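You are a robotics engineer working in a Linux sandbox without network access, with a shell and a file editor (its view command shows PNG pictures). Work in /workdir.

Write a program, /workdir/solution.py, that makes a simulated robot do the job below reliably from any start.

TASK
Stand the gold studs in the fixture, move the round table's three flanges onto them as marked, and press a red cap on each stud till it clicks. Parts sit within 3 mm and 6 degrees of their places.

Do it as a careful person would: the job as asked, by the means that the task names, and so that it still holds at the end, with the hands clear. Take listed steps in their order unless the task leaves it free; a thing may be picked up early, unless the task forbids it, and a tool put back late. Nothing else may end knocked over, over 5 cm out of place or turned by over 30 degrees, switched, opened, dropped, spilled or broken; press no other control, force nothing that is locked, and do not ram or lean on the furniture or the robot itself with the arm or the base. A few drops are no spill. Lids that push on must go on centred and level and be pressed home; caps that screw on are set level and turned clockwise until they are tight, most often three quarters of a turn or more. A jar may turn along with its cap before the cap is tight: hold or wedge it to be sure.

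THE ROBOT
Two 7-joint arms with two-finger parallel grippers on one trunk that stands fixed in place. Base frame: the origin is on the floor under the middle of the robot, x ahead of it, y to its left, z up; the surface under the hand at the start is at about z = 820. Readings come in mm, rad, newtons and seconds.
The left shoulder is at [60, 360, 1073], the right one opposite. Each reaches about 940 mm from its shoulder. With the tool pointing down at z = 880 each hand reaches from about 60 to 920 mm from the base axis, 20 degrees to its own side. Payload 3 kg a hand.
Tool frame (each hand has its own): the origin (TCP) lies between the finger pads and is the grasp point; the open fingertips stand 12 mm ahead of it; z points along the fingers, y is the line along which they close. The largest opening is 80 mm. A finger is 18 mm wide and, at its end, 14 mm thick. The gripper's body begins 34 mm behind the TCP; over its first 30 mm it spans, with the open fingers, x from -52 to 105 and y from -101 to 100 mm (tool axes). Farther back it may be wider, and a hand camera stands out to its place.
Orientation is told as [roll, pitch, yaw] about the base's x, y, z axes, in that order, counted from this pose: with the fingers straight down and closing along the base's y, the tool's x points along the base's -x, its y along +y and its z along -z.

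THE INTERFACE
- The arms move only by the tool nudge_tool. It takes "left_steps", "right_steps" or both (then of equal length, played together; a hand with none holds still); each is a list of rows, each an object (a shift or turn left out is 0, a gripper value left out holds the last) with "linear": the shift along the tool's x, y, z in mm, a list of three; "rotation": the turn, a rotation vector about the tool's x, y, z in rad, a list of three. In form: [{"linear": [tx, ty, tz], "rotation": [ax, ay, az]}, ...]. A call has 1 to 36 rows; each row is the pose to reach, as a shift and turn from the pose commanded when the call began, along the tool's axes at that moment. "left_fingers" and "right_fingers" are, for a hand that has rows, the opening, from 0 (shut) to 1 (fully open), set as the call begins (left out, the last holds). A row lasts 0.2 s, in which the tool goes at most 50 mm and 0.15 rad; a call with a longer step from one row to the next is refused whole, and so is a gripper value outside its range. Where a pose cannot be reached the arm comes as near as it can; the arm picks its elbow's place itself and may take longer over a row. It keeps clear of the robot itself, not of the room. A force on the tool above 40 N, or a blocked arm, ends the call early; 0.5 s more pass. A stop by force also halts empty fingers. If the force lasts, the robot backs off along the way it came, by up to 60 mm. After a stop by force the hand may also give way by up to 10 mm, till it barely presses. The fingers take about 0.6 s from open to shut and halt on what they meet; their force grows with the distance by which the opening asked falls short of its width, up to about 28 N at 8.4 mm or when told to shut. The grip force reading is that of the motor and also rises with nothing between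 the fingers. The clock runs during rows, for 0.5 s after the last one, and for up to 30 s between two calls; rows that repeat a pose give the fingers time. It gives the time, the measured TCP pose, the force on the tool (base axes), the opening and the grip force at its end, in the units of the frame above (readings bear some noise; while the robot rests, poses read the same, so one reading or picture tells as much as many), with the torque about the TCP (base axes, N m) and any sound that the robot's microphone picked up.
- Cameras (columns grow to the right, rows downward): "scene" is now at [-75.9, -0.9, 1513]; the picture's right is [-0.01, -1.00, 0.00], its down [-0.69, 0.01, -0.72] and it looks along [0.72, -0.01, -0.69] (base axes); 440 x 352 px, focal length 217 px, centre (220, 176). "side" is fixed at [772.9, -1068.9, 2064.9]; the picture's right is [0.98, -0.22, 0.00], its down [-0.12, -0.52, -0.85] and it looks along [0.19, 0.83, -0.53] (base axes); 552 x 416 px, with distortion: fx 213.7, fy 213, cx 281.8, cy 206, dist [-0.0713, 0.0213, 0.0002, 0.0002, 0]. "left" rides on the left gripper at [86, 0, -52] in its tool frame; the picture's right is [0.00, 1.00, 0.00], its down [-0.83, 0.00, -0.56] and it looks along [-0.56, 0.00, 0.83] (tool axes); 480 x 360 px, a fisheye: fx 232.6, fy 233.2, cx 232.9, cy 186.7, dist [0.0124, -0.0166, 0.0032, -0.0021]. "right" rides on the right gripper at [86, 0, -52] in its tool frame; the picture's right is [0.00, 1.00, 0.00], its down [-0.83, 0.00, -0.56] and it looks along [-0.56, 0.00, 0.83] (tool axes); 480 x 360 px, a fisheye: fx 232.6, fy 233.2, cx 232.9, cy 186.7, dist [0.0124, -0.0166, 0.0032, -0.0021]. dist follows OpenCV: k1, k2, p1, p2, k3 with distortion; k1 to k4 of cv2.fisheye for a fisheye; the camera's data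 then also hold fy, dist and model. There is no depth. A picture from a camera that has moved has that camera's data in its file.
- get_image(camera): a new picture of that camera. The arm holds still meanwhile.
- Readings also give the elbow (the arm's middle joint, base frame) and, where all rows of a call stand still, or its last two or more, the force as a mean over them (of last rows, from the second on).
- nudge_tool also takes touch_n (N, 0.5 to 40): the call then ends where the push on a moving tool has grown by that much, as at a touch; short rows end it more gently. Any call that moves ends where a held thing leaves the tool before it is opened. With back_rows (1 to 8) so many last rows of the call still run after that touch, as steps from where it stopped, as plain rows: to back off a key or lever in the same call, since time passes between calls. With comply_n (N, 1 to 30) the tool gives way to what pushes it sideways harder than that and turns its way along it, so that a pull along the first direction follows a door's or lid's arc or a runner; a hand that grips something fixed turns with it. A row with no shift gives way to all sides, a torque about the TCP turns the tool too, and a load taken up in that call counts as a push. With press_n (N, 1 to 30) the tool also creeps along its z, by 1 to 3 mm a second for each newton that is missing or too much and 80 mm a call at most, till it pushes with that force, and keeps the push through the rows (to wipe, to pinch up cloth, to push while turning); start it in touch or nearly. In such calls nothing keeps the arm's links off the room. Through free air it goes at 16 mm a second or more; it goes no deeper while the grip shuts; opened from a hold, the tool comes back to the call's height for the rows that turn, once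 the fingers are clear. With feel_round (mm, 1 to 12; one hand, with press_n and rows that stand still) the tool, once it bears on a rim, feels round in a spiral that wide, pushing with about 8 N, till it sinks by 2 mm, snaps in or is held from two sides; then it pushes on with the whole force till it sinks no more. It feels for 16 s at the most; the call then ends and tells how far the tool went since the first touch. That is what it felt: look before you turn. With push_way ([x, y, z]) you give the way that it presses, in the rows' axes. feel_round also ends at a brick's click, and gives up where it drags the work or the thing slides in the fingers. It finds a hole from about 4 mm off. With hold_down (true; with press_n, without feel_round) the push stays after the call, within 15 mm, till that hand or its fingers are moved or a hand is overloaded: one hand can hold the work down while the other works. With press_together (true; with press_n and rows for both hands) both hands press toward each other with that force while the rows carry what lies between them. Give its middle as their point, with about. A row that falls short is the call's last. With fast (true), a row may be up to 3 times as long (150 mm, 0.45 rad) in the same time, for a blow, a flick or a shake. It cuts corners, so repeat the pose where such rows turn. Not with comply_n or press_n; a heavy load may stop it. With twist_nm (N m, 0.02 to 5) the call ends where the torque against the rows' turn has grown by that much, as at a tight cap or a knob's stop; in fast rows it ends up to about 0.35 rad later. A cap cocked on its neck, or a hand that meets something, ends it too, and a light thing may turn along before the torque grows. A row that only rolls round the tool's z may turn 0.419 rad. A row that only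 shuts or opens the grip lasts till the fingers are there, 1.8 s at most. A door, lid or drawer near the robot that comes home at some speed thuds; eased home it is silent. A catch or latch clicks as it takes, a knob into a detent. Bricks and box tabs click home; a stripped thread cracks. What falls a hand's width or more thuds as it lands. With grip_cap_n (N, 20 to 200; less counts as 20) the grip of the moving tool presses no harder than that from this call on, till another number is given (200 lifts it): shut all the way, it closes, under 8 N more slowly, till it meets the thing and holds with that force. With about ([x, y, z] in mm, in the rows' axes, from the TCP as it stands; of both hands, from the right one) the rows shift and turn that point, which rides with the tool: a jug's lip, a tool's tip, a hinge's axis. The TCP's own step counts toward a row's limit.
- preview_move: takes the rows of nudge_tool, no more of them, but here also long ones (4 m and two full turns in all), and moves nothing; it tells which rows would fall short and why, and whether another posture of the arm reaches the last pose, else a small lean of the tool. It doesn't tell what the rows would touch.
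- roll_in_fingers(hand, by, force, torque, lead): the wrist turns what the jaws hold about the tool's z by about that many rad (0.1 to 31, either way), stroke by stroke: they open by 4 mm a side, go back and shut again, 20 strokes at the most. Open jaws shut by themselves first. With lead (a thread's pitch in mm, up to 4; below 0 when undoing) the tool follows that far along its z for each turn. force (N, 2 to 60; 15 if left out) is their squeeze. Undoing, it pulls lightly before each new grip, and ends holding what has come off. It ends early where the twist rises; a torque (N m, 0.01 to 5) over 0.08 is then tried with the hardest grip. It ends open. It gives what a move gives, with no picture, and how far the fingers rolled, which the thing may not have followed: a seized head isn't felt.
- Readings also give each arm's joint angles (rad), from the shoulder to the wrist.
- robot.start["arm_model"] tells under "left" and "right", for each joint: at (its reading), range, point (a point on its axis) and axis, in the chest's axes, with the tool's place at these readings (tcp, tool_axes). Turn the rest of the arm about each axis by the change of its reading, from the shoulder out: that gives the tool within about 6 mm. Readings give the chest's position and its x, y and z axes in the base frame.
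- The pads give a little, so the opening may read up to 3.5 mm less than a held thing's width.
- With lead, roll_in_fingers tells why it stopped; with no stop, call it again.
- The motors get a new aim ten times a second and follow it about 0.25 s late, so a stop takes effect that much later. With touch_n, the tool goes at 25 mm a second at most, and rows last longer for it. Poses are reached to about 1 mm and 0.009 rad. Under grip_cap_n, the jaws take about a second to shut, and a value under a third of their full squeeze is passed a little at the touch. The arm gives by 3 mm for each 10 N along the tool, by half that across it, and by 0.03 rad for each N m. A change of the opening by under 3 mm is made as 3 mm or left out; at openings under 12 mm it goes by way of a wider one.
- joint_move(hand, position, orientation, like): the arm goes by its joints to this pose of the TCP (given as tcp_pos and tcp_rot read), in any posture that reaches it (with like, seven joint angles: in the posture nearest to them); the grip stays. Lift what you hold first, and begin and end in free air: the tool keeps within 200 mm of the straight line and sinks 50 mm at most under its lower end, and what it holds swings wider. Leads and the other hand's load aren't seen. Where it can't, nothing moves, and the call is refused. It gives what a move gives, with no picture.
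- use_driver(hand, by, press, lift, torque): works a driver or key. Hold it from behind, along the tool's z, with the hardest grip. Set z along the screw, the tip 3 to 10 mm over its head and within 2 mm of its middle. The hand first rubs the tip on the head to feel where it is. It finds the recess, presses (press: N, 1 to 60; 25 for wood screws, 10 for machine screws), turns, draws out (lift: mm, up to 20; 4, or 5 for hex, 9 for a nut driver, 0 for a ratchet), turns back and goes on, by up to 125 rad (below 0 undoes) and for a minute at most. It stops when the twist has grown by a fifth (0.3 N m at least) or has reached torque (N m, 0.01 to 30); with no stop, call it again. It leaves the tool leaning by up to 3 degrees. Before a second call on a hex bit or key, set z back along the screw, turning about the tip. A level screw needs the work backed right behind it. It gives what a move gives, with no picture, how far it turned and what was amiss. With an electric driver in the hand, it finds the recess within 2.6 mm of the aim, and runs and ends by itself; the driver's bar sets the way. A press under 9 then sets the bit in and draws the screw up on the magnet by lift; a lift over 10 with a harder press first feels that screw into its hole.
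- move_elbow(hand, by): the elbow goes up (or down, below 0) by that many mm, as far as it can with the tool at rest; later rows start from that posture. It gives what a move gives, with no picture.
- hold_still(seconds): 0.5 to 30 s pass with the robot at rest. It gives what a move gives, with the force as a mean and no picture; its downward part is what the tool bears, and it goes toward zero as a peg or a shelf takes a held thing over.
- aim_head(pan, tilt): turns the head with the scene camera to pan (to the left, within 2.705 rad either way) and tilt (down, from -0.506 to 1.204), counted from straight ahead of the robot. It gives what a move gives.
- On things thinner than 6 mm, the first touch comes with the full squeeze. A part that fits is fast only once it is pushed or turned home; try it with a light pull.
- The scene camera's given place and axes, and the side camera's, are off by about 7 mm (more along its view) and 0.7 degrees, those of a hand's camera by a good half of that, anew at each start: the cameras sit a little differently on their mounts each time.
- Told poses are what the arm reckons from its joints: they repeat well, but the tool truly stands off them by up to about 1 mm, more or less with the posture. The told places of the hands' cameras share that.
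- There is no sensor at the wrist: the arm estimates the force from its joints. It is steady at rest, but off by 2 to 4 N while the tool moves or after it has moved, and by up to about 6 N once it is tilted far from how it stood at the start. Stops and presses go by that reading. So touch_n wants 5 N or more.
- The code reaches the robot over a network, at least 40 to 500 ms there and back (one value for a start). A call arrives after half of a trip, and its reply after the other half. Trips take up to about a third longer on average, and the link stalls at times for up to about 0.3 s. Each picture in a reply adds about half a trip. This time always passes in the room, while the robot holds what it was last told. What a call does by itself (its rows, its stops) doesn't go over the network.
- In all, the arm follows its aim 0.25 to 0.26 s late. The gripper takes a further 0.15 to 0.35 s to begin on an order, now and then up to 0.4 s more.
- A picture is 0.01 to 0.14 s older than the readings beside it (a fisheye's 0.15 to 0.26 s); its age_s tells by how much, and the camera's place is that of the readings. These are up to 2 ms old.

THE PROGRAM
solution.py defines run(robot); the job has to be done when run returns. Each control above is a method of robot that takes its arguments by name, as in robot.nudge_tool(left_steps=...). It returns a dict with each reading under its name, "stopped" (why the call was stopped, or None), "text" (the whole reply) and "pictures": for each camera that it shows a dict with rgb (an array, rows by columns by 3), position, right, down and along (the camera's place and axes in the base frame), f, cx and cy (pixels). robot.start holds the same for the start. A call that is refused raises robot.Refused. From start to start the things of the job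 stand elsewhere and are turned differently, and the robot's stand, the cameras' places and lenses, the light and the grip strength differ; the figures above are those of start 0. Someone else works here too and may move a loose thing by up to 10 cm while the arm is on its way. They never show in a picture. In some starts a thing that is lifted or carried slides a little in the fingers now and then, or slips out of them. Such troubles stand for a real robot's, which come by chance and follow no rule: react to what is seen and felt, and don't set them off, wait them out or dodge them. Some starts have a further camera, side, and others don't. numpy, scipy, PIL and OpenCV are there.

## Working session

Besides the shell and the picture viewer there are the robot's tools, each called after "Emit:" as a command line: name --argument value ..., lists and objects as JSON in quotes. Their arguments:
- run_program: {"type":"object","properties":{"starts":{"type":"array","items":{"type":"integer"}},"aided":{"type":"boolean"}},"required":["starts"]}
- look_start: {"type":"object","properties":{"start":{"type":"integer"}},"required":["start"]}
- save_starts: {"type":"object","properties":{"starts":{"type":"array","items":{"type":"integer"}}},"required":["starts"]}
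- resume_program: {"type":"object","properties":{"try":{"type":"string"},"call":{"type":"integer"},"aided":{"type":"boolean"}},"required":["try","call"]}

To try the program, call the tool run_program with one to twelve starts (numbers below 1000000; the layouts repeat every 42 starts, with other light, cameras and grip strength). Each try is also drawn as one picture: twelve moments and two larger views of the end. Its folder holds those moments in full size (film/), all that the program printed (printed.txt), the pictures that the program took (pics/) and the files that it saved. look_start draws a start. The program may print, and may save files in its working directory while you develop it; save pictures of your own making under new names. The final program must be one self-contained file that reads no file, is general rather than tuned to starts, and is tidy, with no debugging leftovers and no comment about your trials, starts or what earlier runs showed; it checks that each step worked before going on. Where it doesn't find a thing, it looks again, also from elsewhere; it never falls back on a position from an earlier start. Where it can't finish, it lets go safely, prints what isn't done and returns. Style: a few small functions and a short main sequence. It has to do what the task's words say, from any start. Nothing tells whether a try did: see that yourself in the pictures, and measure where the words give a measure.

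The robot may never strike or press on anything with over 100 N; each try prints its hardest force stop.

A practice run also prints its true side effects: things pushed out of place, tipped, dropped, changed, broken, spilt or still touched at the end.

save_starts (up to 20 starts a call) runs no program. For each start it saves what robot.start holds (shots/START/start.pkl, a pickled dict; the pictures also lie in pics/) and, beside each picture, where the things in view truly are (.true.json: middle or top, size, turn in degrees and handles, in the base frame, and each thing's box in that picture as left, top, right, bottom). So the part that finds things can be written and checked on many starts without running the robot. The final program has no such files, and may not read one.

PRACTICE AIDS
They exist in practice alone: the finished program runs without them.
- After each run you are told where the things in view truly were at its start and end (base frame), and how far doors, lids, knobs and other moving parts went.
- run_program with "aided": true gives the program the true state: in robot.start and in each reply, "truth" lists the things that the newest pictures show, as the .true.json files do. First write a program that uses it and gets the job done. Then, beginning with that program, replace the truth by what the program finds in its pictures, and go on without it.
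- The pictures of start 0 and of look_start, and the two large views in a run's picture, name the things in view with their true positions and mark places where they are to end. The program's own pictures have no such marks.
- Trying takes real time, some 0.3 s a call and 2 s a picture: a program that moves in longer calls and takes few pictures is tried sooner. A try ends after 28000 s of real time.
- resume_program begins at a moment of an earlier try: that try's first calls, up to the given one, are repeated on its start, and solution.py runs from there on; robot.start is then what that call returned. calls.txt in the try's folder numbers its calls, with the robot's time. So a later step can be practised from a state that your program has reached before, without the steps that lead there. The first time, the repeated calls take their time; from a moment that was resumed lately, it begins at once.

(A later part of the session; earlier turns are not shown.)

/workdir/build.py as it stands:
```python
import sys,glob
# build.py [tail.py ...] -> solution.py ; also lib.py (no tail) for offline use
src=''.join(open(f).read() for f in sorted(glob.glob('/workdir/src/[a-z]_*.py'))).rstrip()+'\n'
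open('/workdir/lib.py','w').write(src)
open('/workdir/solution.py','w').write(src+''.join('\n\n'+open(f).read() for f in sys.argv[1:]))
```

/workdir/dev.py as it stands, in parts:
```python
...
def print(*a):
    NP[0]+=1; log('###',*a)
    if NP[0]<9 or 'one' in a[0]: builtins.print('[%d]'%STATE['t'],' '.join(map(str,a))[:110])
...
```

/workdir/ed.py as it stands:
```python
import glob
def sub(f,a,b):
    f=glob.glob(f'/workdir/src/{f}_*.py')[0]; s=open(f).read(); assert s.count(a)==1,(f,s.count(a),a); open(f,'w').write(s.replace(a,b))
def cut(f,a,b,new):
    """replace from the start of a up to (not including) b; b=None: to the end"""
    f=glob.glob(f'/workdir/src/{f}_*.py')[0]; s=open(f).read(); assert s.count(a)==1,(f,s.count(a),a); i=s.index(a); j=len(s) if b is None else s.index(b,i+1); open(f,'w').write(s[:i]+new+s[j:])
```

```bash
cd /workdir && python -c "
from ed import *
sub('k','cell.setbacks > 8','cell.setbacks > 12')" && python build.py && python -m py_compile solution.py && cp -r src src_042 && cat solution.py | sed -n 1,620p
```

```text
"""Studded flanges: stand the studs in the fixture, lay the flanges on them, cap the studs.

Lengths are in mm, angles in degrees. A hand's pose is [x, y, z, yaw, pitch, roll]: at pitch 0 the fingers point down
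and the hand's camera looks along the yaw; a positive pitch lifts the camera. The hands never roll, only parts do.
"""
from contextlib import ExitStack, contextmanager, suppress
from itertools import chain, islice, permutations, product

import cv2
import numpy as np
from numpy.linalg import norm
from scipy.spatial.transform import Rotation

BENCH, BAR_TOP, TABLE_TOP, TABLE_RADIUS = 820.0, 836.0, 888.0, 190.0
UP = np.array([0.0, 0.0, 1.0])
CAMERA = np.array([86.4, 0.0, -51.65])
CAMERA_AXES = np.array([[0, 1, 0], [-0.8268, 0, -0.5625], [-0.5625, 0, 0.8268]])


class Trouble(Exception):
    """A step has not worked."""


# ---------------------------------------------------------------- geometry

def wrap(angle):
    return (angle + 180) % 360 - 180


def unit(vectors):
    return vectors / np.maximum(norm(vectors, axis=-1, keepdims=True), 1e-9)


def heading(yaw):
    yaw = np.radians(yaw)
    return np.stack([np.cos(yaw), np.sin(yaw), np.zeros_like(yaw)], -1)


def bearing(vector):
    return np.degrees(np.arctan2(vector[..., 1], vector[..., 0]))


def spin(yaw):
    return np.stack([heading(yaw), heading(yaw + 90), UP], -1)


def pose_at(point, yaw, pitch=0.0, roll=0.0):
    """One pose, or many."""
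    return np.stack(np.broadcast_arrays(*np.asarray(point, float).T, yaw, pitch, roll), -1)


def shifted(pose, shift):
    return pose + pose_at(shift, 0)


def tool_axes(poses):
    """The tool's x, y and z axes, as columns."""
    ahead, left = heading(poses[..., 3]), heading(poses[..., 3] + 90)
    pitch, roll = np.radians(poses[..., 4:5]), np.radians(poses[..., 5:6])
    down = -UP * np.cos(pitch) - ahead * np.sin(pitch)
    return np.stack([UP * np.sin(pitch) - ahead * np.cos(pitch), left * np.cos(roll) + down * np.sin(roll),
                     down * np.cos(roll) - left * np.sin(roll)], -1)


def placed(points, poses):
    """Points that ride with the tool, in the base frame, for one pose or many."""
    return points @ np.swapaxes(tool_axes(poses), -1, -2) + poses[..., None, :3]


def between(start, end, step, turn):
    """Evenly spaced poses after start, up to end."""
    count = max(norm(end[:3] - start[:3]) / step, norm(end[3:] - start[3:]) / turn, 1)
    return np.linspace(start, end, int(np.ceil(count)) + 1)[1:]


def block(x0, x1, y0, y1, top, bottom=700):
    """An upright prism: middle x and y, half sizes, yaw, rounding, bottom, top."""
    return [(x0 + x1) / 2, (y0 + y1) / 2, (x1 - x0) / 2, (y1 - y0) / 2, 0, 0, bottom, top]


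def post(x, y, radius, top, bottom=700):
    return [x, y, 0, 0, 0, radius, bottom, top]


def gap(points, prisms, within=30):
    """The distance from each point to the nearest prism: negative inside, and at most `within`."""
    shape, points = points.shape[:-1], points.reshape(-1, 3).astype(np.float32)
    nearest = np.full(len(points), within, np.float32)
    x, y, z = np.ascontiguousarray(points.T)
    low, high = points.min(0, initial=1e4) - within, points.max(0, initial=-1e4) + within
    for px, py, hx, hy, yaw, radius, bottom, top in np.asarray(prisms, np.float32):
        cos, sin = np.cos(np.radians(yaw)), np.sin(np.radians(yaw))
        wide, deep = abs(cos) * hx + abs(sin) * hy + radius, abs(sin) * hx + abs(cos) * hy + radius
        if top < low[2] or px + wide < low[0] or px - wide > high[0] or py + deep < low[1] or py - deep > high[1]:
            continue
        near = np.flatnonzero((z < top + within) & (abs(x - px) < wide + within) & (abs(y - py) < deep + within))
        dx, dy = x[near] - px, y[near] - py
        u, v = abs(dx * cos + dy * sin) - hx, abs(dy * cos - dx * sin) - hy
        side = np.hypot(np.maximum(u, 0), np.maximum(v, 0)) + np.minimum(np.maximum(u, v), 0) - radius
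        over = np.maximum(bottom - z[near], z[near] - top)
        distance = np.hypot(np.maximum(side, 0), np.maximum(over, 0)) + np.minimum(np.maximum(side, over), 0)
        nearest[near] = np.minimum(nearest[near], distance)
    return nearest.reshape(shape)


def widened(prisms, margin):
    """Prisms that are wider by the margin; one below zero also makes them lower."""
    return prisms + [0, 0, 0, 0, 0, margin, 0, min(margin, 0)]


def combinations(*choices):
    """Every combination of the choices, as one array for each of them."""
    return [grid.ravel() for grid in np.meshgrid(*choices, indexing="ij")]


def box_skin(xs, ys, zs, spacing):
    """Points all over a box."""
    grid = np.array(list(product(*(np.linspace(a, b, int(np.ceil((b - a) / spacing)) + 1) for a, b in (xs, ys, zs)))))
    return grid[((grid == grid.min(0)) | (grid == grid.max(0))).any(1)]


def ring(radius, count=24):
    return radius * heading(np.arange(count) * 360 / count)


def finger_skin():
    """The finger on the +y side, with the hand shut."""
    slices = []
    for z in (12.5, 8, 3, -3, -8, -13, -18, -23, -29):
        half = np.interp(-z, [3, 29], [9, 10.5])
        slices.append(box_skin((-half, half), (0, np.interp(-z, [3, 23], [14, 25])), (z, z), 6.5))
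    return np.vstack(slices)


FINGER = finger_skin()
HAND_BODY = np.vstack([
    *(box_skin((-x, x), (-y, y), (z, z), spacing) for x, y, z, spacing in (
        (16.5, 60, -34, 11), (14, 86, -34, 10), (10, 101, -36, 10), (17, 101, -39, 17), (19.5, 102, -45, 13))),
    *(box_skin((x, x), (-102, 102), (-100, -58), 15) for x in (-28, 28)), box_skin((-52, -30), (-14, 14), (-75, -45.5), 11),
    box_skin((30, 70), (-12, 12), (-80, -58), 14), box_skin((76, 106), (-16, 16), (-85, -48), 12.5),
    ring(48) - 110 * UP, ring(55) - 150 * UP])


def hand_skin(opening):
    finger = FINGER + [0, opening / 2, 0]
    return np.vstack([finger, finger * [1, -1, 1], HAND_BODY])


def room(skin, poses, prisms, within=8):
    """For each pose: how far the skin keeps from the prisms."""
    return gap(placed(skin, poses), prisms, within).min(-1, initial=within)


def clear(skin, poses, prisms, margin=1.0):
    """Which of the poses keep the skin farther than the margin from the prisms."""
    free = np.ones(len(poses), bool)
    for some in (skin[::29], skin[3::6], skin):
        if free.any():
            free[free] = room(some, poses[free], prisms, margin + 1) > margin
    return free


def distinct(path):
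    return path[:1] + [b for a, b in zip(path, path[1:]) if norm(a - b) > 0.1]


def trace(path, step=6.0, turn=4.0):
    """Poses close together along a path, without its first one."""
    return np.vstack([between(a, b, step, turn) for a, b in zip(path, path[1:])])


# ---------------------------------------------------------------- arms

class Arm:
    """One arm with its hand and camera."""

    def __init__(self, robot, side):
        self.robot, self.side, self.sign = robot, side, 1 if side == "left" else -1
        self.shoulder = np.array([60.0, 360.0 * self.sign, 1073.0])
        self.rest = pose_at([400, 480 * self.sign, 1080], 0)
        self.mount, self.bias, self.casts = np.zeros(6), np.zeros(3), []
        self.opening, self.held, self.grip = 80.0, None, None
        self.note(robot.start, self.rest)

    @property
    def parked(self):
        return self.at(self.rest)

    def note(self, reply, expected):
        """Takes the readings; the yaw is counted on, so that it tells how far the wrist is wound."""
        self.axes = Rotation.from_euler("xyz", reply[self.side + "_tcp_rot"]).as_matrix() * [-1, 1, -1]
        yaw = expected[3] + wrap(bearing(self.axes[:, 1]) - 90 - expected[3])
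        pitch = np.degrees(np.arctan2(self.axes[2, 0], -self.axes[2, 2]))
        self.pose = pose_at(reply[self.side + "_tcp_pos"] + self.bias, yaw, pitch)
        self.width = reply[self.side + "_grip_width"]
        return reply

    def rows(self, poses):
        turns = Rotation.from_matrix(self.axes.T @ tool_axes(poses)).as_rotvec()
        for before, turn in zip(turns, turns[1:]):
            if norm(turn - before) > np.pi:
                turn -= 2 * np.pi * unit(turn)
        shifts = (poses[:, :3] - self.pose[:3]) @ self.axes
        return {self.side + "_steps": [{"linear": s.tolist(), "rotation": t.tolist()} for s, t in zip(shifts, turns)]}

    def nudge(self, poses, **options):
        reply = self.robot.nudge_tool(**self.rows(poses), **options)
        return self.note(reply, (self.pose + poses[-1]) / 2)

    def check_load(self):
        """Keeps track of what the hand holds; raises Trouble if that is gone."""
        if self.held:
            self.held.pose = self.carried(self.pose)
            if self.width < 4:
                raise Trouble(f"a {self.held.kind} has slipped out")

    def at(self, pose):
        return norm(self.pose[:3] - pose[:3]) < 4 and norm(self.pose[3:] - pose[3:]) < 2.5

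    def move(self, *goals):
        """Goes straight from goal to goal; raises Trouble if it is stopped, falls short or loses what it holds."""
        poses = trace([self.pose, *np.repeat(goals, 2, 0)[:-1]], 26 if self.held and self.held.kind not in FLANGES else 45, 7.5)
        for some in np.array_split(poses, len(poses) // 23 + 1):
            stopped = self.nudge(some)["stopped"]
            self.check_load()
            if not stopped and not self.at(some[-1]) and norm(self.pose - some[-1]) < 25:
                stopped = self.nudge(between(self.pose, some[-1], 5, 2))["stopped"]
            if stopped or not self.at(some[-1]):
                raise Trouble(f"the {self.side} hand did not get there ({stopped or 'out of reach'})")

    def feel(self, goal, step=4.0, force=7):
        """Goes slowly toward the goal, and tries again after an early touch; tells whether it was held up."""
        for _ in range(2):
            self.nudge(between(self.pose, goal, max(step, norm(goal[:3] - self.pose[:3]) / 35), 3), touch_n=force)
            self.check_load()
            if norm(goal[:3] - self.pose[:3]) < 7:
                return False
        return True

    @contextmanager
    def visit(self, goal, **options):
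        """Feels its way to the goal, and in the end comes back the same way, whatever has happened."""
        start = self.pose
        try:
            yield self.feel(goal, **options)
        finally:
            for _ in range(2):
                if not self.nudge(between(self.pose, start, 12, 5))["stopped"]:
                    break
        self.check_load()

    def press(self, force, rows=4, **options):
        return self.nudge(np.tile(self.pose, (rows, 1)), press_n=force, **options)

    def fingers(self, opening):
        self.opening = opening
        if self.nudge(self.pose[None], **{self.side + "_fingers": opening / 80})["stopped"]:
            self.nudge(shifted(self.pose, 0.7 * UP)[None], **{self.side + "_fingers": opening / 80})

    def look(self):
        self.note(self.robot.hold_still(seconds=0.5), self.pose)
        return View(self.robot.get_image(camera=self.side)["pictures"][self.side], self)

    def can_follow(self, path):
        try:
            return "every row is in reach" in self.robot.preview_move(**self.rows(trace([self.pose, *path], 200, 25)))["text"]
        except self.robot.Refused:
            return False

    def wound(self, poses):
        """The same poses, with each yaw counted from the middle of the wrist's range."""
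        middle = bearing(poses[..., :3] - self.shoulder) - 45 * self.sign
        return pose_at(poses[..., :3], middle + wrap(poses[..., 3] - middle), poses[..., 4])

    def strain(self, poses):
        """How awkward poses are for this arm: 0 is easy, and from 100 on they are out of reach."""
        tool = tool_axes(poses)[..., 2]
        hub = poses[..., :3] - 207 * tool - self.shoulder
        outward = heading(bearing(hub))
        forward = np.sum(tool * outward, -1)
        wrist = hub - 88 * unit(outward - tool * forward[..., None])
        reach = norm(wrist, axis=-1)
        forearm = np.arcsin(wrist[..., 2] / reach) - np.arccos(np.minimum((reach ** 2 + 47624) / (785.6 * reach), 1))
        bend = np.degrees(forearm - np.arctan2(tool[..., 2], forward)) - 12
        twist = wrap(self.sign * (poses[..., 3] - bearing(hub)) + 45)
        excess = np.maximum([reach - 670, 340 - reach, 15 - bend, abs(twist) - 130, -self.sign * hub[..., 1] - 590], 0)
        return np.tensordot([2, 1, 2, 3, 1.5], excess, 1)

    def take(self, part):
        """Notes how the part sits in the hand."""
        offset = (part.centre - self.pose[:3]) @ self.axes * [1, part.flat, 1]
        self.held, part.pressed, self.grip = part, False, pose_at(offset, *(part.pose[3:] - self.pose[3:]))

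    def carried(self, poses):
        """The held part's poses for poses of the hand."""
        yaw, pitch, roll = (poses[..., 3:] + self.grip[3:]).T
        return pose_at(placed(self.grip[None, :3], poses)[..., 0, :], yaw, wrap(pitch), roll)

    def load(self):
        """Points on what the hand holds, in the tool's frame."""
        if not self.held:
            return np.zeros((0, 3))
        return (placed(SKINS[self.held.kind], self.carried(self.pose)) - self.pose[:3]) @ tool_axes(self.pose)


# ---------------------------------------------------------------- pictures

def colour_map(rgb, grey, colour):
    """How much each pixel has of a colour."""
    smooth = cv2.GaussianBlur((rgb / grey).astype(np.float32), (0, 0), 0.6)
    if colour in ("light", "dark"):
        return smooth.mean(2) * (1 if colour == "light" else -1)
    red, green, blue = np.moveaxis(smooth, 2, 0) / (smooth.max(2) + 0.35)
    warm, yellow = red - green, green - blue
    if colour == "steel":
        return np.clip(14 * (blue - red), -0.7, 1.3)
    return np.clip({"gold": np.minimum(3.5 * yellow + 7 * np.minimum(warm, 0), 5.5 * yellow - 4 * warm),
                    "red": 2.4 * warm - 5 * abs(yellow),
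                    "warm": 3.2 * (red - blue),
                    "ruddy": warm / np.maximum(red - blue, 0.1),
                    "green": 5 * (green - np.maximum(red, blue)),
                    "blue": 3.5 * (blue - red)}[colour], 0, 1)


def first_hits(eye, rays, prisms):
    """How far each ray goes before it meets a prism; these are plain blocks and posts."""
    depth = np.full(len(rays), 3000, np.float32)
    for x, y, half_x, half_y, yaw, radius, bottom, top in prisms:
        start = ((eye - [x, y, (bottom + top) / 2]) @ spin(yaw)).astype(np.float32)
        way = (rays @ spin(yaw) + 1e-7).T.astype(np.float32)
        middle = -start[:, None] / way
        half = np.float32([[half_x + radius], [half_y + radius], [(top - bottom) / 2]]) / abs(way)
        if radius:
            level = way[0] ** 2 + way[1] ** 2
            middle[0] = -(start[:2] @ way[:2]) / level
            half[0] = np.sqrt(np.maximum(middle[0] ** 2 - (start[:2] @ start[:2] - radius ** 2) / level, 0))
        enters, leaves = (middle - half).max(0), (middle + half).min(0)
        depth = np.where((0 < enters) & (enters < leaves), np.minimum(depth, enters), depth)
< truncated lines 339-364 >
...cp)
        palm = self.project(box_skin((21, 21), (-150, 150), (-37, -37), 10) @ self.tool.T + self.tcp)
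        cv2.fillPoly(free, [np.vstack([palm, palm[::-1] + [0, 200]]).astype(np.int32)], 0)
        self.free = cv2.erode(free, np.ones((3, 3), np.uint8), borderValue=0) > 0

    def furnish(self, prisms):
        """Works out how far each pixel sees; it is 0 where the hand or the lens's rim is in the way."""
        height, width = self.free.shape
        pixels = np.mgrid[0.5:height:2, 0.5:width:2][::-1].reshape(2, -1).T
        depth = first_hits(self.eye, self.rays(pixels), prisms).reshape(height // 2, width // 2)
        self.depth, self.prisms = cv2.resize(depth, (width, height)) * self.free, prisms
        return self

    def cover(self, mask, points, value=0):
        cv2.fillConvexPoly(mask, cv2.convexHull(self.project(points).round().astype(np.int32)), value)

    def project(self, points):
        local = (points - self.eye) @ self.axes.T
        aside = np.maximum(np.hypot(local[..., 0], local[..., 1]), 1e-9)
        angle = np.minimum(np.arctan2(aside, local[..., 2]), 1.5)
        return self.middle + self.focal * local[..., :2] * (angle * np.polyval(self.lens, angle ** 2) / aside)[..., None]

    def rays(self, pixels):
        flat = (pixels - self.middle) / self.focal
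        angle = bent = np.minimum(norm(flat, axis=-1, keepdims=True), 1.5)
        for _ in range(5):
            angle = bent / np.polyval(self.lens, angle ** 2)
        return np.concatenate([unit(flat) * np.sin(angle), np.cos(angle)], -1) @ self.axes

    def map(self, colour):
        if colour not in self.maps:
            self.maps[colour] = colour_map(self.rgb, self.grey, colour)
        return self.maps[colour]

    def sample(self, colour, points, hiding=True):
        """The colour at points in space; not a number where they are hidden."""
        pixels = self.project(points).reshape(len(points), -1, 2).astype(np.float32)
        values = cv2.remap(self.map(colour), pixels, None, cv2.INTER_LINEAR, borderValue=np.nan)
        if hiding:
            depth = cv2.remap(self.depth, pixels, None, cv2.INTER_NEAREST)
            values[norm(points - self.eye, axis=-1).reshape(depth.shape) > depth + 7] = np.nan
        return values.reshape(points.shape[:-1])

    def edge_shifts(self, colour, points, normals, reach):
        """For outline points: how many pixels along their normals the colour falls most steeply, and by how much."""
        pixel = norm(points - self.eye, axis=1) / self.focal[0]
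        steps = np.arange(-reach - 1.5, reach + 1.6, 0.5)
        profile = self.sample(colour, points[:, None] + (pixel[:, None] * steps)[..., None] * normals[:, None], False)
        falls = np.nan_to_num(profile[:, :-4] - profile[:, 4:])
        best = 1 + np.argmax(falls[:, 1:-1] * (1 - 0.4 * (steps[3:-3] / reach) ** 2), 1)
        before, fall, after = (falls[np.arange(len(best)), best + k] for k in (-1, 0, 1))
        fraction = np.clip((after - before) / (2 * np.maximum(2 * fall - before - after, 1e-6)), -1, 1)
        return steps[best + 2] + 0.5 * fraction, fall

    def blobs(self, colour, parts):
        """The patches of a colour that the parts do not explain: where each one's ray ends, and its area in mm²."""
        unexplained = np.ones(self.free.shape, np.uint8)
        for part in sorted(parts, key=lambda part: not part.flat):
            if not part.flat or (part.shade([self], colour, flange_outline(-5)) > 0.3).any():
                self.cover(unexplained, part.points())
            if part.flat:
                self.cover(unexplained, placed(ring(20), part.pose), 1)
        mask = (self.map(colour) > 0.6) & (0 < self.depth) & (self.depth < 450)
        _, _, sizes, middles = cv2.connectedComponentsWithStats(mask & cv2.erode(unexplained, np.ones((5, 5), np.uint8)))
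        for size, (u, v) in zip(sizes[1:, cv2.CC_STAT_AREA], middles[1:]):
            depth = self.depth[round(v), round(u)]
            if size > 10 and depth > 0:
                yield self.eye + depth * self.rays(np.array([u, v])), size * (depth / self.focal[0]) ** 2


# ---------------------------------------------------------------- the station, measured from the round table's axis

FIXTURE_X, LANE_X, SEATS_Y = -240.0, -345.0, (150.0, 25.0, -100.0)
LANDMARKS = [("light", -277.4, -262.2, y - 37.3, y + 37.3, 824.4) for y in SEATS_Y] + [
    ("dark", -140.6, -119.6, -294.5, -205.5, 860.5), ("light", -275.0, -195.0, -501.0, -337.0, 828.0)]
BAR = ("light", -261.1, -218.9, -161.2, 211.4, BAR_TOP)
PAD = np.array([[9.5, 1.5, 8.7], [9.5, 8.8, 8.7], [9.5, 8.8, -5.4], [-9.5, 8.8, -5.4], [-9.5, 1.5, -5.4]])
FURNITURE = [
    block(-510, 2000, -2000, 2000, BENCH),
    post(0, 0, TABLE_RADIUS, TABLE_TOP, 876), post(0, 0, 72, 876), block(-90, 90, -90, 90, 830),        # round table
    *(post(x, y, 6.5, 839) for x, y in product((-78, 78), repeat=2)),
    post(0, 0, 30, 891.5, 880), *([*(spin(turn) @ [x, y, 0])[:2], 14, 4, turn + 57 * np.sign(y * (128 - x)), 0, 880, 891]
                                  for turn, x, y in product(range(0, 360, 90), (100, 156), (-38, 38))),
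    [130, -130, 42, 11, -45, 0, 906, 917], post(109, -109, 9, 975, 902), post(156, -156, 25, 990),       # its sensor
    [135, -135, 35, 8, -45, 0, 915, 995],
    block(-278, -205, -161, 211, 824), block(-261, -219, -161, 211, BAR_TOP),                           # fixture
    block(-227.5, -112.5, -311, -188.5, 860), post(-184, -284, 13, 871), post(-184, -223, 14, 868),     # control box
    [-184, -223, 15.5, 4, 45, 0, 700, 886], block(-145, -124, -329, -170, 823), block(-216, -194, -329, -170, 823),
    [-81, -237, 32, 3.5, 4, 0, 700, 824], [0, -227, 51, 4, 10, 0, 700, 824],                            # its cable
    post(-105, -405, 45, 870), block(-275, -195, -501, -337, 828),                                      # cup, plate
    block(-19, 200, -470, -280, 856), block(8, 60, -456, -382, 865), block(55, 200, -465, -285, 869),   # scale
    block(-90, -20, -620, -475, 830), block(-95, -50, -730, -640, 850),                                 # bolts, gauge
    block(-135, -55, -885, -765, 858), block(0, 200, -900, -520, 1150),                                 # test rig
]
FIXED = len(FURNITURE) + 1      # with the trays


class Station:
    """Where the station stands, and where the trays begin in it (x and y)."""

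    def __init__(self, origin, yaw):
        self.origin, self.yaw, self.trays = origin, yaw, (-300, 215)

    def point(self, *local):
        return self.origin + np.stack(np.broadcast_arrays(*local), -1) @ spin(self.yaw).T

    def local(self, points):
        return (points - self.origin) @ spin(self.yaw)

    def prisms(self):
        prisms = np.array(FURNITURE + [block(self.trays[0], 200, self.trays[1], 520, 865)], float)
        prisms[:, :2] = self.point(prisms[:, 0], prisms[:, 1], 0)[:, :2]
        prisms[:, 4] += self.yaw
        return prisms


def spot_station(view):
    """Searches a picture for the landmarks together: the best match's score, and the station that it gives."""
    best = (0, None)
    for yaw in range(-12, 13, 2):
        score = 0
        for colour, x0, x1, y0, y1, z in LANDMARKS:
            pattern = np.pad(np.ones((round((x1 - x0) / 2.5), round((y1 - y0) / 2.5)), np.float32), [(2, 2), (5, 5)])
            xs = 500 + (x0 + x1) / 2 + 2.5 * (np.arange(240 + len(pattern)) - (len(pattern) - 1) / 2)
            ys = -250 + (y0 + y1) / 2 + 2.5 * (np.arange(380 + len(pattern.T)) - (len(pattern.T) - 1) / 2)
            plan = np.nan_to_num(abs(view.sample(colour, Station(np.zeros(3), yaw).point(xs[:, None], ys, z))), nan=1)
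            plan[::2, ::2] += 0.1
            score = score + cv2.matchTemplate(plan, pattern, cv2.TM_CCOEFF_NORMED) * (1 if colour == "light" else -1)
        row, column = np.unravel_index(score.argmax(), score.shape)
        if score.max() / len(LANDMARKS) > best[0]:
            best = score.max() / len(LANDMARKS), Station(spin(yaw) @ [500 + 2.5 * row, -250 + 2.5 * column, 0], yaw)
    return best


def outline(corners, eye):
    """Points along a line through the corners, and the normals to their right as the eye sees them."""
    sides = [(np.linspace(a, b, int(norm(b - a) / 10) + 6)[1:-1], b - a) for a, b in zip(corners, corners[1:])]
    return np.vstack([points for points, _ in sides]), np.vstack([unit(np.cross(way, eye - points)) for points, way in sides])


def edge_rows(view, colour, points, normals, reach, station=None):
    """One equation for each edge point: how the mount and the station move it, its offset in pixels, and a weight."""
    shifts, falls = view.edge_shifts(colour, points, normals, reach)
    rows = np.c_[-normals @ view.axes.T, -np.cross(points - view.eye, normals) @ view.axes.T, np.zeros((len(points), 3))]
    if station:
        rows[:, 6:] = np.c_[normals[:, :2], np.radians(np.cross(points - station.origin, normals)[:, 2])]
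    return np.c_[rows * view.focal[0] / norm(points - view.eye, axis=1, keepdims=True), shifts, np.clip(falls / 0.25, 0, 1)]


def pad_rows(view, reach):
    pad = PAD + [0, view.width / 2, 0]
    return np.vstack([edge_rows(view, "dark", *outline(corners @ view.tool.T + view.tcp, view.eye), reach)
                      for corners in (pad[::-1], pad * [1, -1, 1])]) * ([1] * 10 + [5])


def landmark_rows(view, station, reach):
    found = [np.zeros((0, 11))]
    for colour, x0, x1, y0, y1, z in LANDMARKS + [BAR]:
        points, normals = outline(station.point(np.r_[x0, x1, x1, x0, x0], np.r_[y0, y0, y1, y1, y0], z), view.eye)
        seen = np.isfinite(view.sample(colour, points)) & (norm(points - view.eye, axis=1) < 350)
        if seen.any():
            found.append(edge_rows(view, colour, points[seen], normals[seen], reach, station))
    return np.vstack(found)


def robust_step(found, stiffness, offset):
    """Least squares that lets outliers go; each unknown is also tied, by its stiffness, to where it began."""
    rows, shifts, weights, step = found[:, :9], found[:, 9], found[:, 10], np.zeros(9)
    for scale in (4, 2, 1, 1):
        trust = weights / (1 + ((rows @ step - shifts) / scale) ** 2)
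        step = np.linalg.solve((rows.T * trust) @ rows + np.diag(stiffness), (rows.T * trust) @ shifts - stiffness * offset)
    return step


def calibrate(arm, views, station):
    """Fits the camera's mount and the station's place to the finger pads and the landmarks.

    Gives the station as this arm sees it, and the share of the edge points that agree."""
    for pads, marks in zip((18, 9, 4, 3, 3, 3, 3, 3, 3, 3, 2, 2), (0, 0, 0, 14, 12, 10, 8, 6, 4, 3, 2, 2)):
        found = [pad_rows(view, pads) for view in views]
        found += [landmark_rows(view.furnish(station.prisms()) if marks in (14, 4) else view, station, marks)
                  for view in views if marks]
        found = np.vstack(found)
        step = robust_step(found, np.repeat([0.1, 1e5 if 0 < marks < 9 else 1e8, 0.01], 3), np.r_[arm.mount, 0, 0, 0])
        arm.mount, station = arm.mount + step[:6], Station(station.origin + [*step[6:8], 0], station.yaw + step[8])
        for view in views:
            view.remount(arm.mount)
    return station, np.mean((abs(found[:, 9]) < 1) & (found[:, 10] > 0.3))


# ---------------------------------------------------------------- parts

def rod(radius, ends, levels):
    return np.vstack([ring(radius, 10) @ spin(18.0 * level) + z * UP for level, z in enumerate(np.linspace(*ends, levels))])


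def flange_outline(offset):
    """Points round a flange and round its middle hole, moved out of the metal by the offset."""
    normals = heading(np.r_[0:61.1:30.5, 61.1, 61.1, 61.1, 61.1, 75.5])
    quarter = np.array([[46.0, 0, 0]]) * np.r_[1, 1, 1, 0.75, 0.5, 0.25, 0, 0][:, None]
    quarter = quarter + normals * (35.5 + offset - quarter[:, :1] * 22.5 / 46)
    quarters = [quarter * [x, y, 1] for x, y in product((1, -1), repeat=2)]
    return np.vstack(quarters + [ring(22.5 - offset, 16)])


COLOURS = {"stud": "gold", "cap": "red", "brass": "warm", "copper": "warm", "blue": "blue", "rake": "steel"}
FLANGES = ("brass", "copper", "blue")
PLATE = np.vstack([flange_outline(0) + 3 * UP, flange_outline(0) - 3 * UP])
SKINS = {"stud": np.vstack([rod(9, (15.5, 18.5), 2), rod(5, (-18.5, 10), 5)]), "cap": rod(7, (-12, 12), 4),
         "rake": np.vstack([PLATE] + [rod(5, (-31, -8), 4) + [x, 0, 0] for x in (-46, 46)]), **dict.fromkeys(FLANGES, PLATE)}
DIAMETER, LYING = {"stud": 10, "cap": 14}, {"stud": -97, "cap": -90}
POSTURES = {kind: ((0, [0]), (pitch, range(0, 360, 20))) for kind, pitch in LYING.items()}
SLOPES = (10, 22, 35, 50, 65)      # at which a flat part may lean
OFFSETS = np.array([-1.1, -3.0, 1.1, 3.0])
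ROUND_OUTLINES = {      # along the axis, radius, and angle round the axis, counted from across the line of sight
    "stud": np.array([*product((-16, -10, -4, 2, 8), [5], (0, 180)), *product([-18.5], [4.6], (-50, -90, -130)),
                      *product([18.5], [9], range(10, 171, 26)), *product([15.5], [9], (-12, -38, -142, -168))]),
    "cap": np.array([*product((-10, -5, 0, 5, 10), [7], (0, 180)), *product([12], [7], range(30, 151, 30)),
                     *product([-12], [7], range(-150, -29, 30))])}


def flat_outlines(kind, poses, eye):
    """Points just inside and just outside the outline of a flange; only the rake's top face shows its colour."""
    points = placed(flange_outline(0), poses)
    normals = placed(flange_outline(1), poses) - points
    faces = np.sign(np.sum(normals * (points - eye), -1, keepdims=True) + 1e6 * (kind == "rake"))
    points = points - 3 * faces * tool_axes(poses)[:, None, :, 2]
    return np.concatenate([points + offset * normals for offset in OFFSETS], 1)


def round_outlines(kind, poses, eye):
    """Points just inside and just outside the outline that a round part shows to the eye."""
    along, radius, angle = ROUND_OUTLINES[kind].T[..., None]
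    axis, sight = tool_axes(poses)[:, None, :, 2], unit(poses[:, None, :3] - eye)
    across = unit(np.cross(axis, sight))
    upward, sideways = np.cross(sight, across) * np.sin(np.radians(angle)), across * np.cos(np.radians(angle))
    rim = np.cross(axis, across) * np.sign(np.sum(axis * sight, -1, keepdims=True)) * np.sin(np.radians(angle))
    points = poses[:, None, :3] + along * axis + radius * (sideways + rim)
    points[..., 2] = np.maximum(points[..., 2], BAR_TOP * (poses[:, 2:3] > BAR_TOP + 12))       # a pocket hides a stud's foot
    return np.concatenate([points + offset * (sideways + upward) for offset in OFFSETS], 1)


class Part:
    """A loose part, with a pose like a hand's: it stands at pitch 0, and lying, its foot points along the yaw."""

    def __init__(self, kind, pose):
        self.kind, self.pose, self.flat = kind, pose, kind not in POSTURES
        self.glimpsed = self.pressed = False

    @property
    def centre(self):
        return self.pose[:3]

    @property
    def lying(self):
        return not self.flat and 45 < abs(self.pose[4]) < 135
```

```bash
cd /workdir && python -c "
import random
random.seed(20421)
used={65673,3759,99114,83739,64583,50193,28139,80119,98613,76999,40276,16103}
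ul={u%42 for u in used}
out=[]
while len(out)<12:
    s=random.randrange(1000,999999)
    if s%42 in ul or s%42 in {o%42 for o in out}: continue
    out.append(s)
print(out,[o%42 for o in out])"; ls runs | tail -30
```

```text
[828960, 28233, 200726, 205190, 164981, 459566, 409229, 177730, 463760, 299556, 747433, 775117] [6, 9, 8, 20, 5, 2, 23, 28, 38, 12, 1, 7]
038_start326
038_start327
038_start328
038_start331
038_start332
038_start333
039_start16103
039_start28139
039_start3759
039_start40276
039_start50193
039_start64583
039_start65673
039_start76999
039_start80119
039_start83739
039_start98613
039_start99114
041_start422
041_start424
041_start426
041_start429
041_start435
041_start436
041_start438
041_start440
041_start443
041_start444
041_start446
041_start80119
```

Emit:
run_program --starts '[828960,28233,200726,205190,164981,459566,409229,177730,463760,299556,747433,775117]'

```text
start 828960: the program ran to its end; ended at 2042 s after 1088 calls; force stops 0; side effects: none; picture: runs/042_start828960/film.png
truly, at the start (base frame, mm): gold stud middle [596.0, 111.0, 838.0], turned 54.0 degrees; gold stud middle [620.0, -329.0, 838.0], turned -8.0 degrees; gold stud middle [679.0, -155.0, 838.0], turned -101.0 degrees; gold stud middle [533.0, -365.0, 838.0], turned -17.0 degrees; gold stud middle [633.0, -151.0, 841.0], turned 135.0 degrees; gold stud middle [558.0, -451.0, 838.0], turned 101.0 degrees; brass flange middle [765.0, 47.0, 891.0], turned 0.0 degrees; copper flange middle [740.0, 300.0, 894.0], turned 90.0 degrees; blue flange middle [637.0, 175.0, 891.0], turned -90.0 degrees; red thread cap middle [516.0, -50.0, 827.0], turned 86.0 degrees; red thread cap middle [642.0, 83.0, 827.0], turned -97.0 degrees; red thread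 cap middle [490.0, -141.0, 827.0], turned -13.0 degrees; red thread cap middle [521.0, -110.0, 827.0], turned -144.0 degrees; red thread cap middle [567.0, -414.0, 827.0], turned 93.0 degrees; red thread cap middle [579.0, -372.0, 827.0], turned 69.0 degrees; stud middle [649.0, -239.0, 841.0], turned 88.0 degrees
truly, at the end (base frame, mm): gold stud middle [525.0, 29.0, 851.0], turned 53.0 degrees; gold stud middle [525.0, 279.0, 851.0], turned -72.0 degrees; gold stud middle [525.0, 154.0, 851.0], turned 44.0 degrees; gold stud middle [525.0, 246.0, 851.0], turned 102.0 degrees; brass flange middle [525.0, 325.0, 839.0], turned -90.0 degrees; copper flange middle [525.0, 200.0, 839.0], turned 90.0 degrees; blue flange middle [524.0, 75.0, 839.0], turned -90.0 degrees; red thread cap middle [525.0, 121.0, 860.0], turned 72.0 degrees; red thread cap middle [525.0, 29.0, 860.0], turned -106.0 degrees; red thread cap middle [525.0, 246.0, 860.0], turned -63.0 degrees; red thread cap middle [525.0, 154.0, 860.0], turned 75.0 degrees; red thread cap middle [525.0, 279.0, 860.0], turned 137.0 degrees; zinc-plated flange middle [606.0, 518.0, 839.0], turned 170.0 degrees; blackened flange middle [606.0, 518.0, 833.0], turned 80.0 degrees; green tray middle [606.0, 518.0, 840.0], turned -100.0 degrees; hole gauge middle [690.0, -510.0, 835.0], turned -90.0 degrees
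truly, parts that move: small round table turns from 0 (shut) to 360 (open) degrees: 0 at the start, 0 to 0 on the way, -0 at the end; round table power switch turns from 0 (shut) to 90 (open) degrees: 0 at the start, 0 to 0 on the way, -0 at the end; round table index button slides from 0 (shut) to 4 (open) mm: -0 at the start, -0 to -0 on the way, -0 at the end; scale power button slides from 0 (shut) to 4 (open) mm: -0 at the start, -0 to -0 on the way, -0 at the end; gauge plunger slides from 0 (shut) to 70 (open) mm: 0 at the start, 0 to 0 on the way, 0 at the end; upper bench drawer slides from 0 (shut) to 360 (open) mm: 0 at the start, 0 to 0 on the way, 0 at the end; first press button slides from 0 (shut) to 4 (open) mm: -0 at the start, -0 to -0 on the way, -0 at the end; reset button slides from 0 (shut) to 4 (open) mm: -0 at the start, -0 to -0 on the way, -0 at the end
Setback: a cap is not where it was
Setback: a cap has slipped out
Setback: a cap has slipped out
Setback: a brass has slipped out
Setback: a brass has slipped out
Done.

start 28233: the program ran to its end; ended at 1651 s after 955 calls; force stops 0; side effects: none; picture: runs/042_start28233/film.png
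truly, at the start (base frame, mm): gold stud middle [659.0, 302.0, 842.0], turned 155.0 degrees; gold stud middle [708.0, 316.0, 838.0], turned -164.0 degrees; gold stud middle [685.0, -112.0, 838.0], turned -172.0 degrees; gold stud middle [700.0, -255.0, 838.0], turned -6.0 degrees; gold stud middle [704.0, -211.0, 838.0], turned 143.0 degrees; gold stud middle [584.0, 36.0, 838.0], turned -79.0 degrees; brass flange middle [917.0, 208.0, 894.0], turned 39.0 degrees; copper flange middle [916.0, 430.0, 894.0], turned -167.0 degrees; blue flange middle [720.0, 362.0, 893.0], turned -78.0 degrees; red thread cap middle [687.0, -136.0, 827.0], turned 0.0 degrees; red thread cap middle [646.0, -21.0, 835.0], turned -36.0 degrees; red thread cap middle [759.0, 162.0, 827.0], turned -147.0 degrees; red thread cap middle [615.0, 75.0, 827.0], turned -161.0 degrees; red thread cap middle [754.0, -170.0, 827.0], turned 147.0 degrees; red thread cap middle [593.0, 115.0, 827.0], turned -77.0 degrees; round table index button middle [681.0, 41.0, 865.0], slid to -0.0 (shut 0.0, open 4.0)
truly, at the end (base frame, mm): gold stud middle [625.0, 304.0, 851.0], turned -144.0 degrees; gold stud middle [625.0, 178.0, 851.0], turned 154.0 degrees; gold stud middle [625.0, 271.0, 851.0], turned -122.0 degrees; gold stud middle [625.0, 429.0, 851.0], turned 112.0 degrees; gold stud middle [625.0, 396.0, 851.0], turned -138.0 degrees; brass flange middle [625.0, 476.0, 839.0], turned 90.0 degrees; copper flange middle [625.0, 350.0, 839.0], turned -90.0 degrees; blue flange middle [625.0, 225.0, 839.0], turned 90.0 degrees; red thread cap middle [625.0, 178.0, 860.0], turned -79.0 degrees; red thread cap middle [625.0, 429.0, 860.0], turned -135.0 degrees; red thread cap middle [625.0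, 271.0, 860.0], turned 101.0 degrees; red thread cap middle [625.0, 396.0, 860.0], turned 15.0 degrees; red thread cap middle [625.0, 304.0, 860.0], turned -45.0 degrees; bare studded flange middle [684.0, -615.0, 837.0], turned -98.0 degrees; brass nut middle [768.0, -454.0, 830.0], turned -87.0 degrees; zinc-plated flange middle [718.0, 681.0, 839.0], turned 169.0 degrees
truly, parts that move: round table index button slides from 0 (shut) to 4 (open) mm: -0 at the start, -0 to -0 on the way, -0 at the end; round table power switch turns from 0 (shut) to 90 (open) degrees: 0 at the start, 0 to 0 on the way, 0 at the end; small round table turns from 0 (shut) to 360 (open) degrees: -0 at the start, -0 to -0 on the way, 0 at the end; upper bench drawer slides from 0 (shut) to 360 (open) mm: 0 at the start, 0 to 0 on the way, 0 at the end; gauge plunger slides from 0 (shut) to 70 (open) mm: 0 at the start, 0 to 0 on the way, 0 at the end; scale tare button slides from 0 (shut) to 4 (open) mm: -0 at the start, -0 to -0 on the way, -0 at the end; first press button slides from 0 (shut) to 4 (open) mm: -0 at the start, -0 to -0 on the way, -0 at the end; lower bench drawer slides from 0 (shut) to 360 (open) mm: 0 at the start, 0 to 0 on the way, 0 at the end
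Setback: the fingers missed a cap
Setback: a brass is not where it was
Done.

start 200726: the program ran to its end; ended at 1753 s after 1136 calls; force stops 0; side effects: none; picture: runs/042_start200726/film.png
truly, at the start (base frame, mm): gold stud middle [619.0, -465.0, 838.0], turned 21.0 degrees; gold stud middle [490.0, -393.0, 838.0], turned -43.0 degrees; gold stud middle [664.0, 32.0, 838.0], turned 101.0 degrees; gold stud middle [676.0, -63.0, 838.0], turned 63.0 degrees; gold stud middle [635.0, -364.0, 838.0], turned 165.0 degrees; gold stud middle [586.0, -419.0, 838.0], turned 135.0 degrees; brass flange middle [806.0, 25.0, 891.0], turned -145.0 degrees; copper flange middle [765.0, 253.0, 891.0], turned -180.0 degrees; blue flange middle [635.0, 152.0, 894.0], turned -90.0 degrees; red thread cap middle [573.0, -471.0, 827.0], turned -155.0 degrees; red thread cap middle [487.0, -98.0, 827.0], turned -172.0 degrees; red thread cap middle [582.0, 33.0, 827.0], turned 40.0 degrees; red thread cap middle [517.0, -173.0, 827.0], turned -19.0 degrees; red thread cap middle [587.0, -299.0, 827.0], turned -120.0 degrees; red thread cap middle [590.0, -266.0, 827.0], turned -77.0 degrees; small round table middle [765.0, 125.0, 882.0], turned to -0.0 degrees (shut 0.0, open 360.0)
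truly, at the end (base frame, mm): gold stud middle [525.0, 229.0, 851.0], turned -168.0 degrees; gold stud middle [525.0, -22.0, 851.0], turned -162.0 degrees; gold stud middle [525.0, 71.0, 851.0], turned -58.0 degrees; gold stud middle [525.0, 196.0, 851.0], turned 135.0 degrees; brass flange middle [525.0, 275.0, 839.0], turned -89.0 degrees; copper flange middle [525.0, 150.0, 839.0], turned 90.0 degrees; blue flange middle [525.0, 26.0, 839.0], turned -90.0 degrees; red thread cap middle [525.0, 71.0, 860.0], turned -14.0 degrees; red thread cap middle [525.0, -22.0, 860.0], turned 16.0 degrees; red thread cap middle [525.0, 104.0, 860.0], turned 74.0 degrees; red thread cap middle [525.0, 196.0, 860.0], turned 15.0 degrees; red thread cap middle [525.0, 229.0, 860.0], turned -18.0 degrees; zinc-plated flange middle [580.0, 477.0, 839.0], turned -172.0 degrees; blackened flange middle [580.0, 477.0, 833.0], turned 98.0 degrees; green tray middle [580.0, 477.0, 840.0], turned -82.0 degrees; steel flange middle [580.0, 477.0, 827.0], turned -81.0 degrees
truly, parts that move: small round table turns from 0 (shut) to 360 (open) degrees: -0 at the start, -0 to -0 on the way, 0 at the end; round table power switch turns from 0 (shut) to 90 (open) degrees: 0 at the start, 0 to 0.9 on the way, 0.9 at the end; round table index button slides from 0 (shut) to 4 (open) mm: -0 at the start, -0 to -0 on the way, -0 at the end; gauge plunger slides from 0 (shut) to 70 (open) mm: 0 at the start, 0 to 0 on the way, 0 at the end; arbor press ram slides from 0 (shut) to 42 (open) mm: 0 at the start, 0 to 0 on the way, 0 at the end; scale tare button slides from 0 (shut) to 4 (open) mm: -0 at the start, -0 to -0 on the way, -0 at the end; scale power button slides from 0 (shut) to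 4 (open) mm: -0 at the start, -0 to -0 on the way, -0 at the end; scale pan slides from 0 (shut) to 8 (open) mm: -0 at the start, -0 to -0 on the way, -0 at the end
Setback: a stud has slipped out
Setback: a stud has slipped out
Setback: the fingers missed a brass
Done.

start 205190: the program ran to its end; ended at 1591 s after 995 calls; force stops 1, the hardest at 40 N; side effects: none; picture: runs/042_start205190/film.png
truly, at the start (base frame, mm): gold stud middle [509.0, -1.0, 838.0], turned 64.0 degrees; gold stud middle [481.0, -248.0, 838.0], turned -52.0 degrees; gold stud middle [488.0, -40.0, 838.0], turned 29.0 degrees; gold stud middle [582.0, 139.0, 827.0], turned -121.0 degrees; gold stud middle [539.0, -299.0, 838.0], turned -154.0 degrees; gold stud middle [617.0, -317.0, 838.0], turned -34.0 degrees; brass flange middle [826.0, 167.0, 893.0], turned -89.0 degrees; copper flange middle [829.0, 376.0, 893.0], turned -71.0 degrees; blue flange middle [657.0, 251.0, 894.0], turned 18.0 degrees; red thread cap middle [494.0, 146.0, 831.0], turned -12.0 degrees; red thread cap middle [611.0, -119.0, 827.0], turned 141.0 degrees; red thread cap middle [642.0, -275.0, 827.0], turned -45.0 degrees; red thread cap middle [663.0, -48.0, 827.0], turned -62.0 degrees; red thread cap middle [632.0, 156.0, 827.0], turned -55.0 degrees; red thread cap middle [558.0, -261.0, 827.0], turned 89.0 degrees; stud middle [649.0, -139.0, 841.0], turned 88.0 degrees
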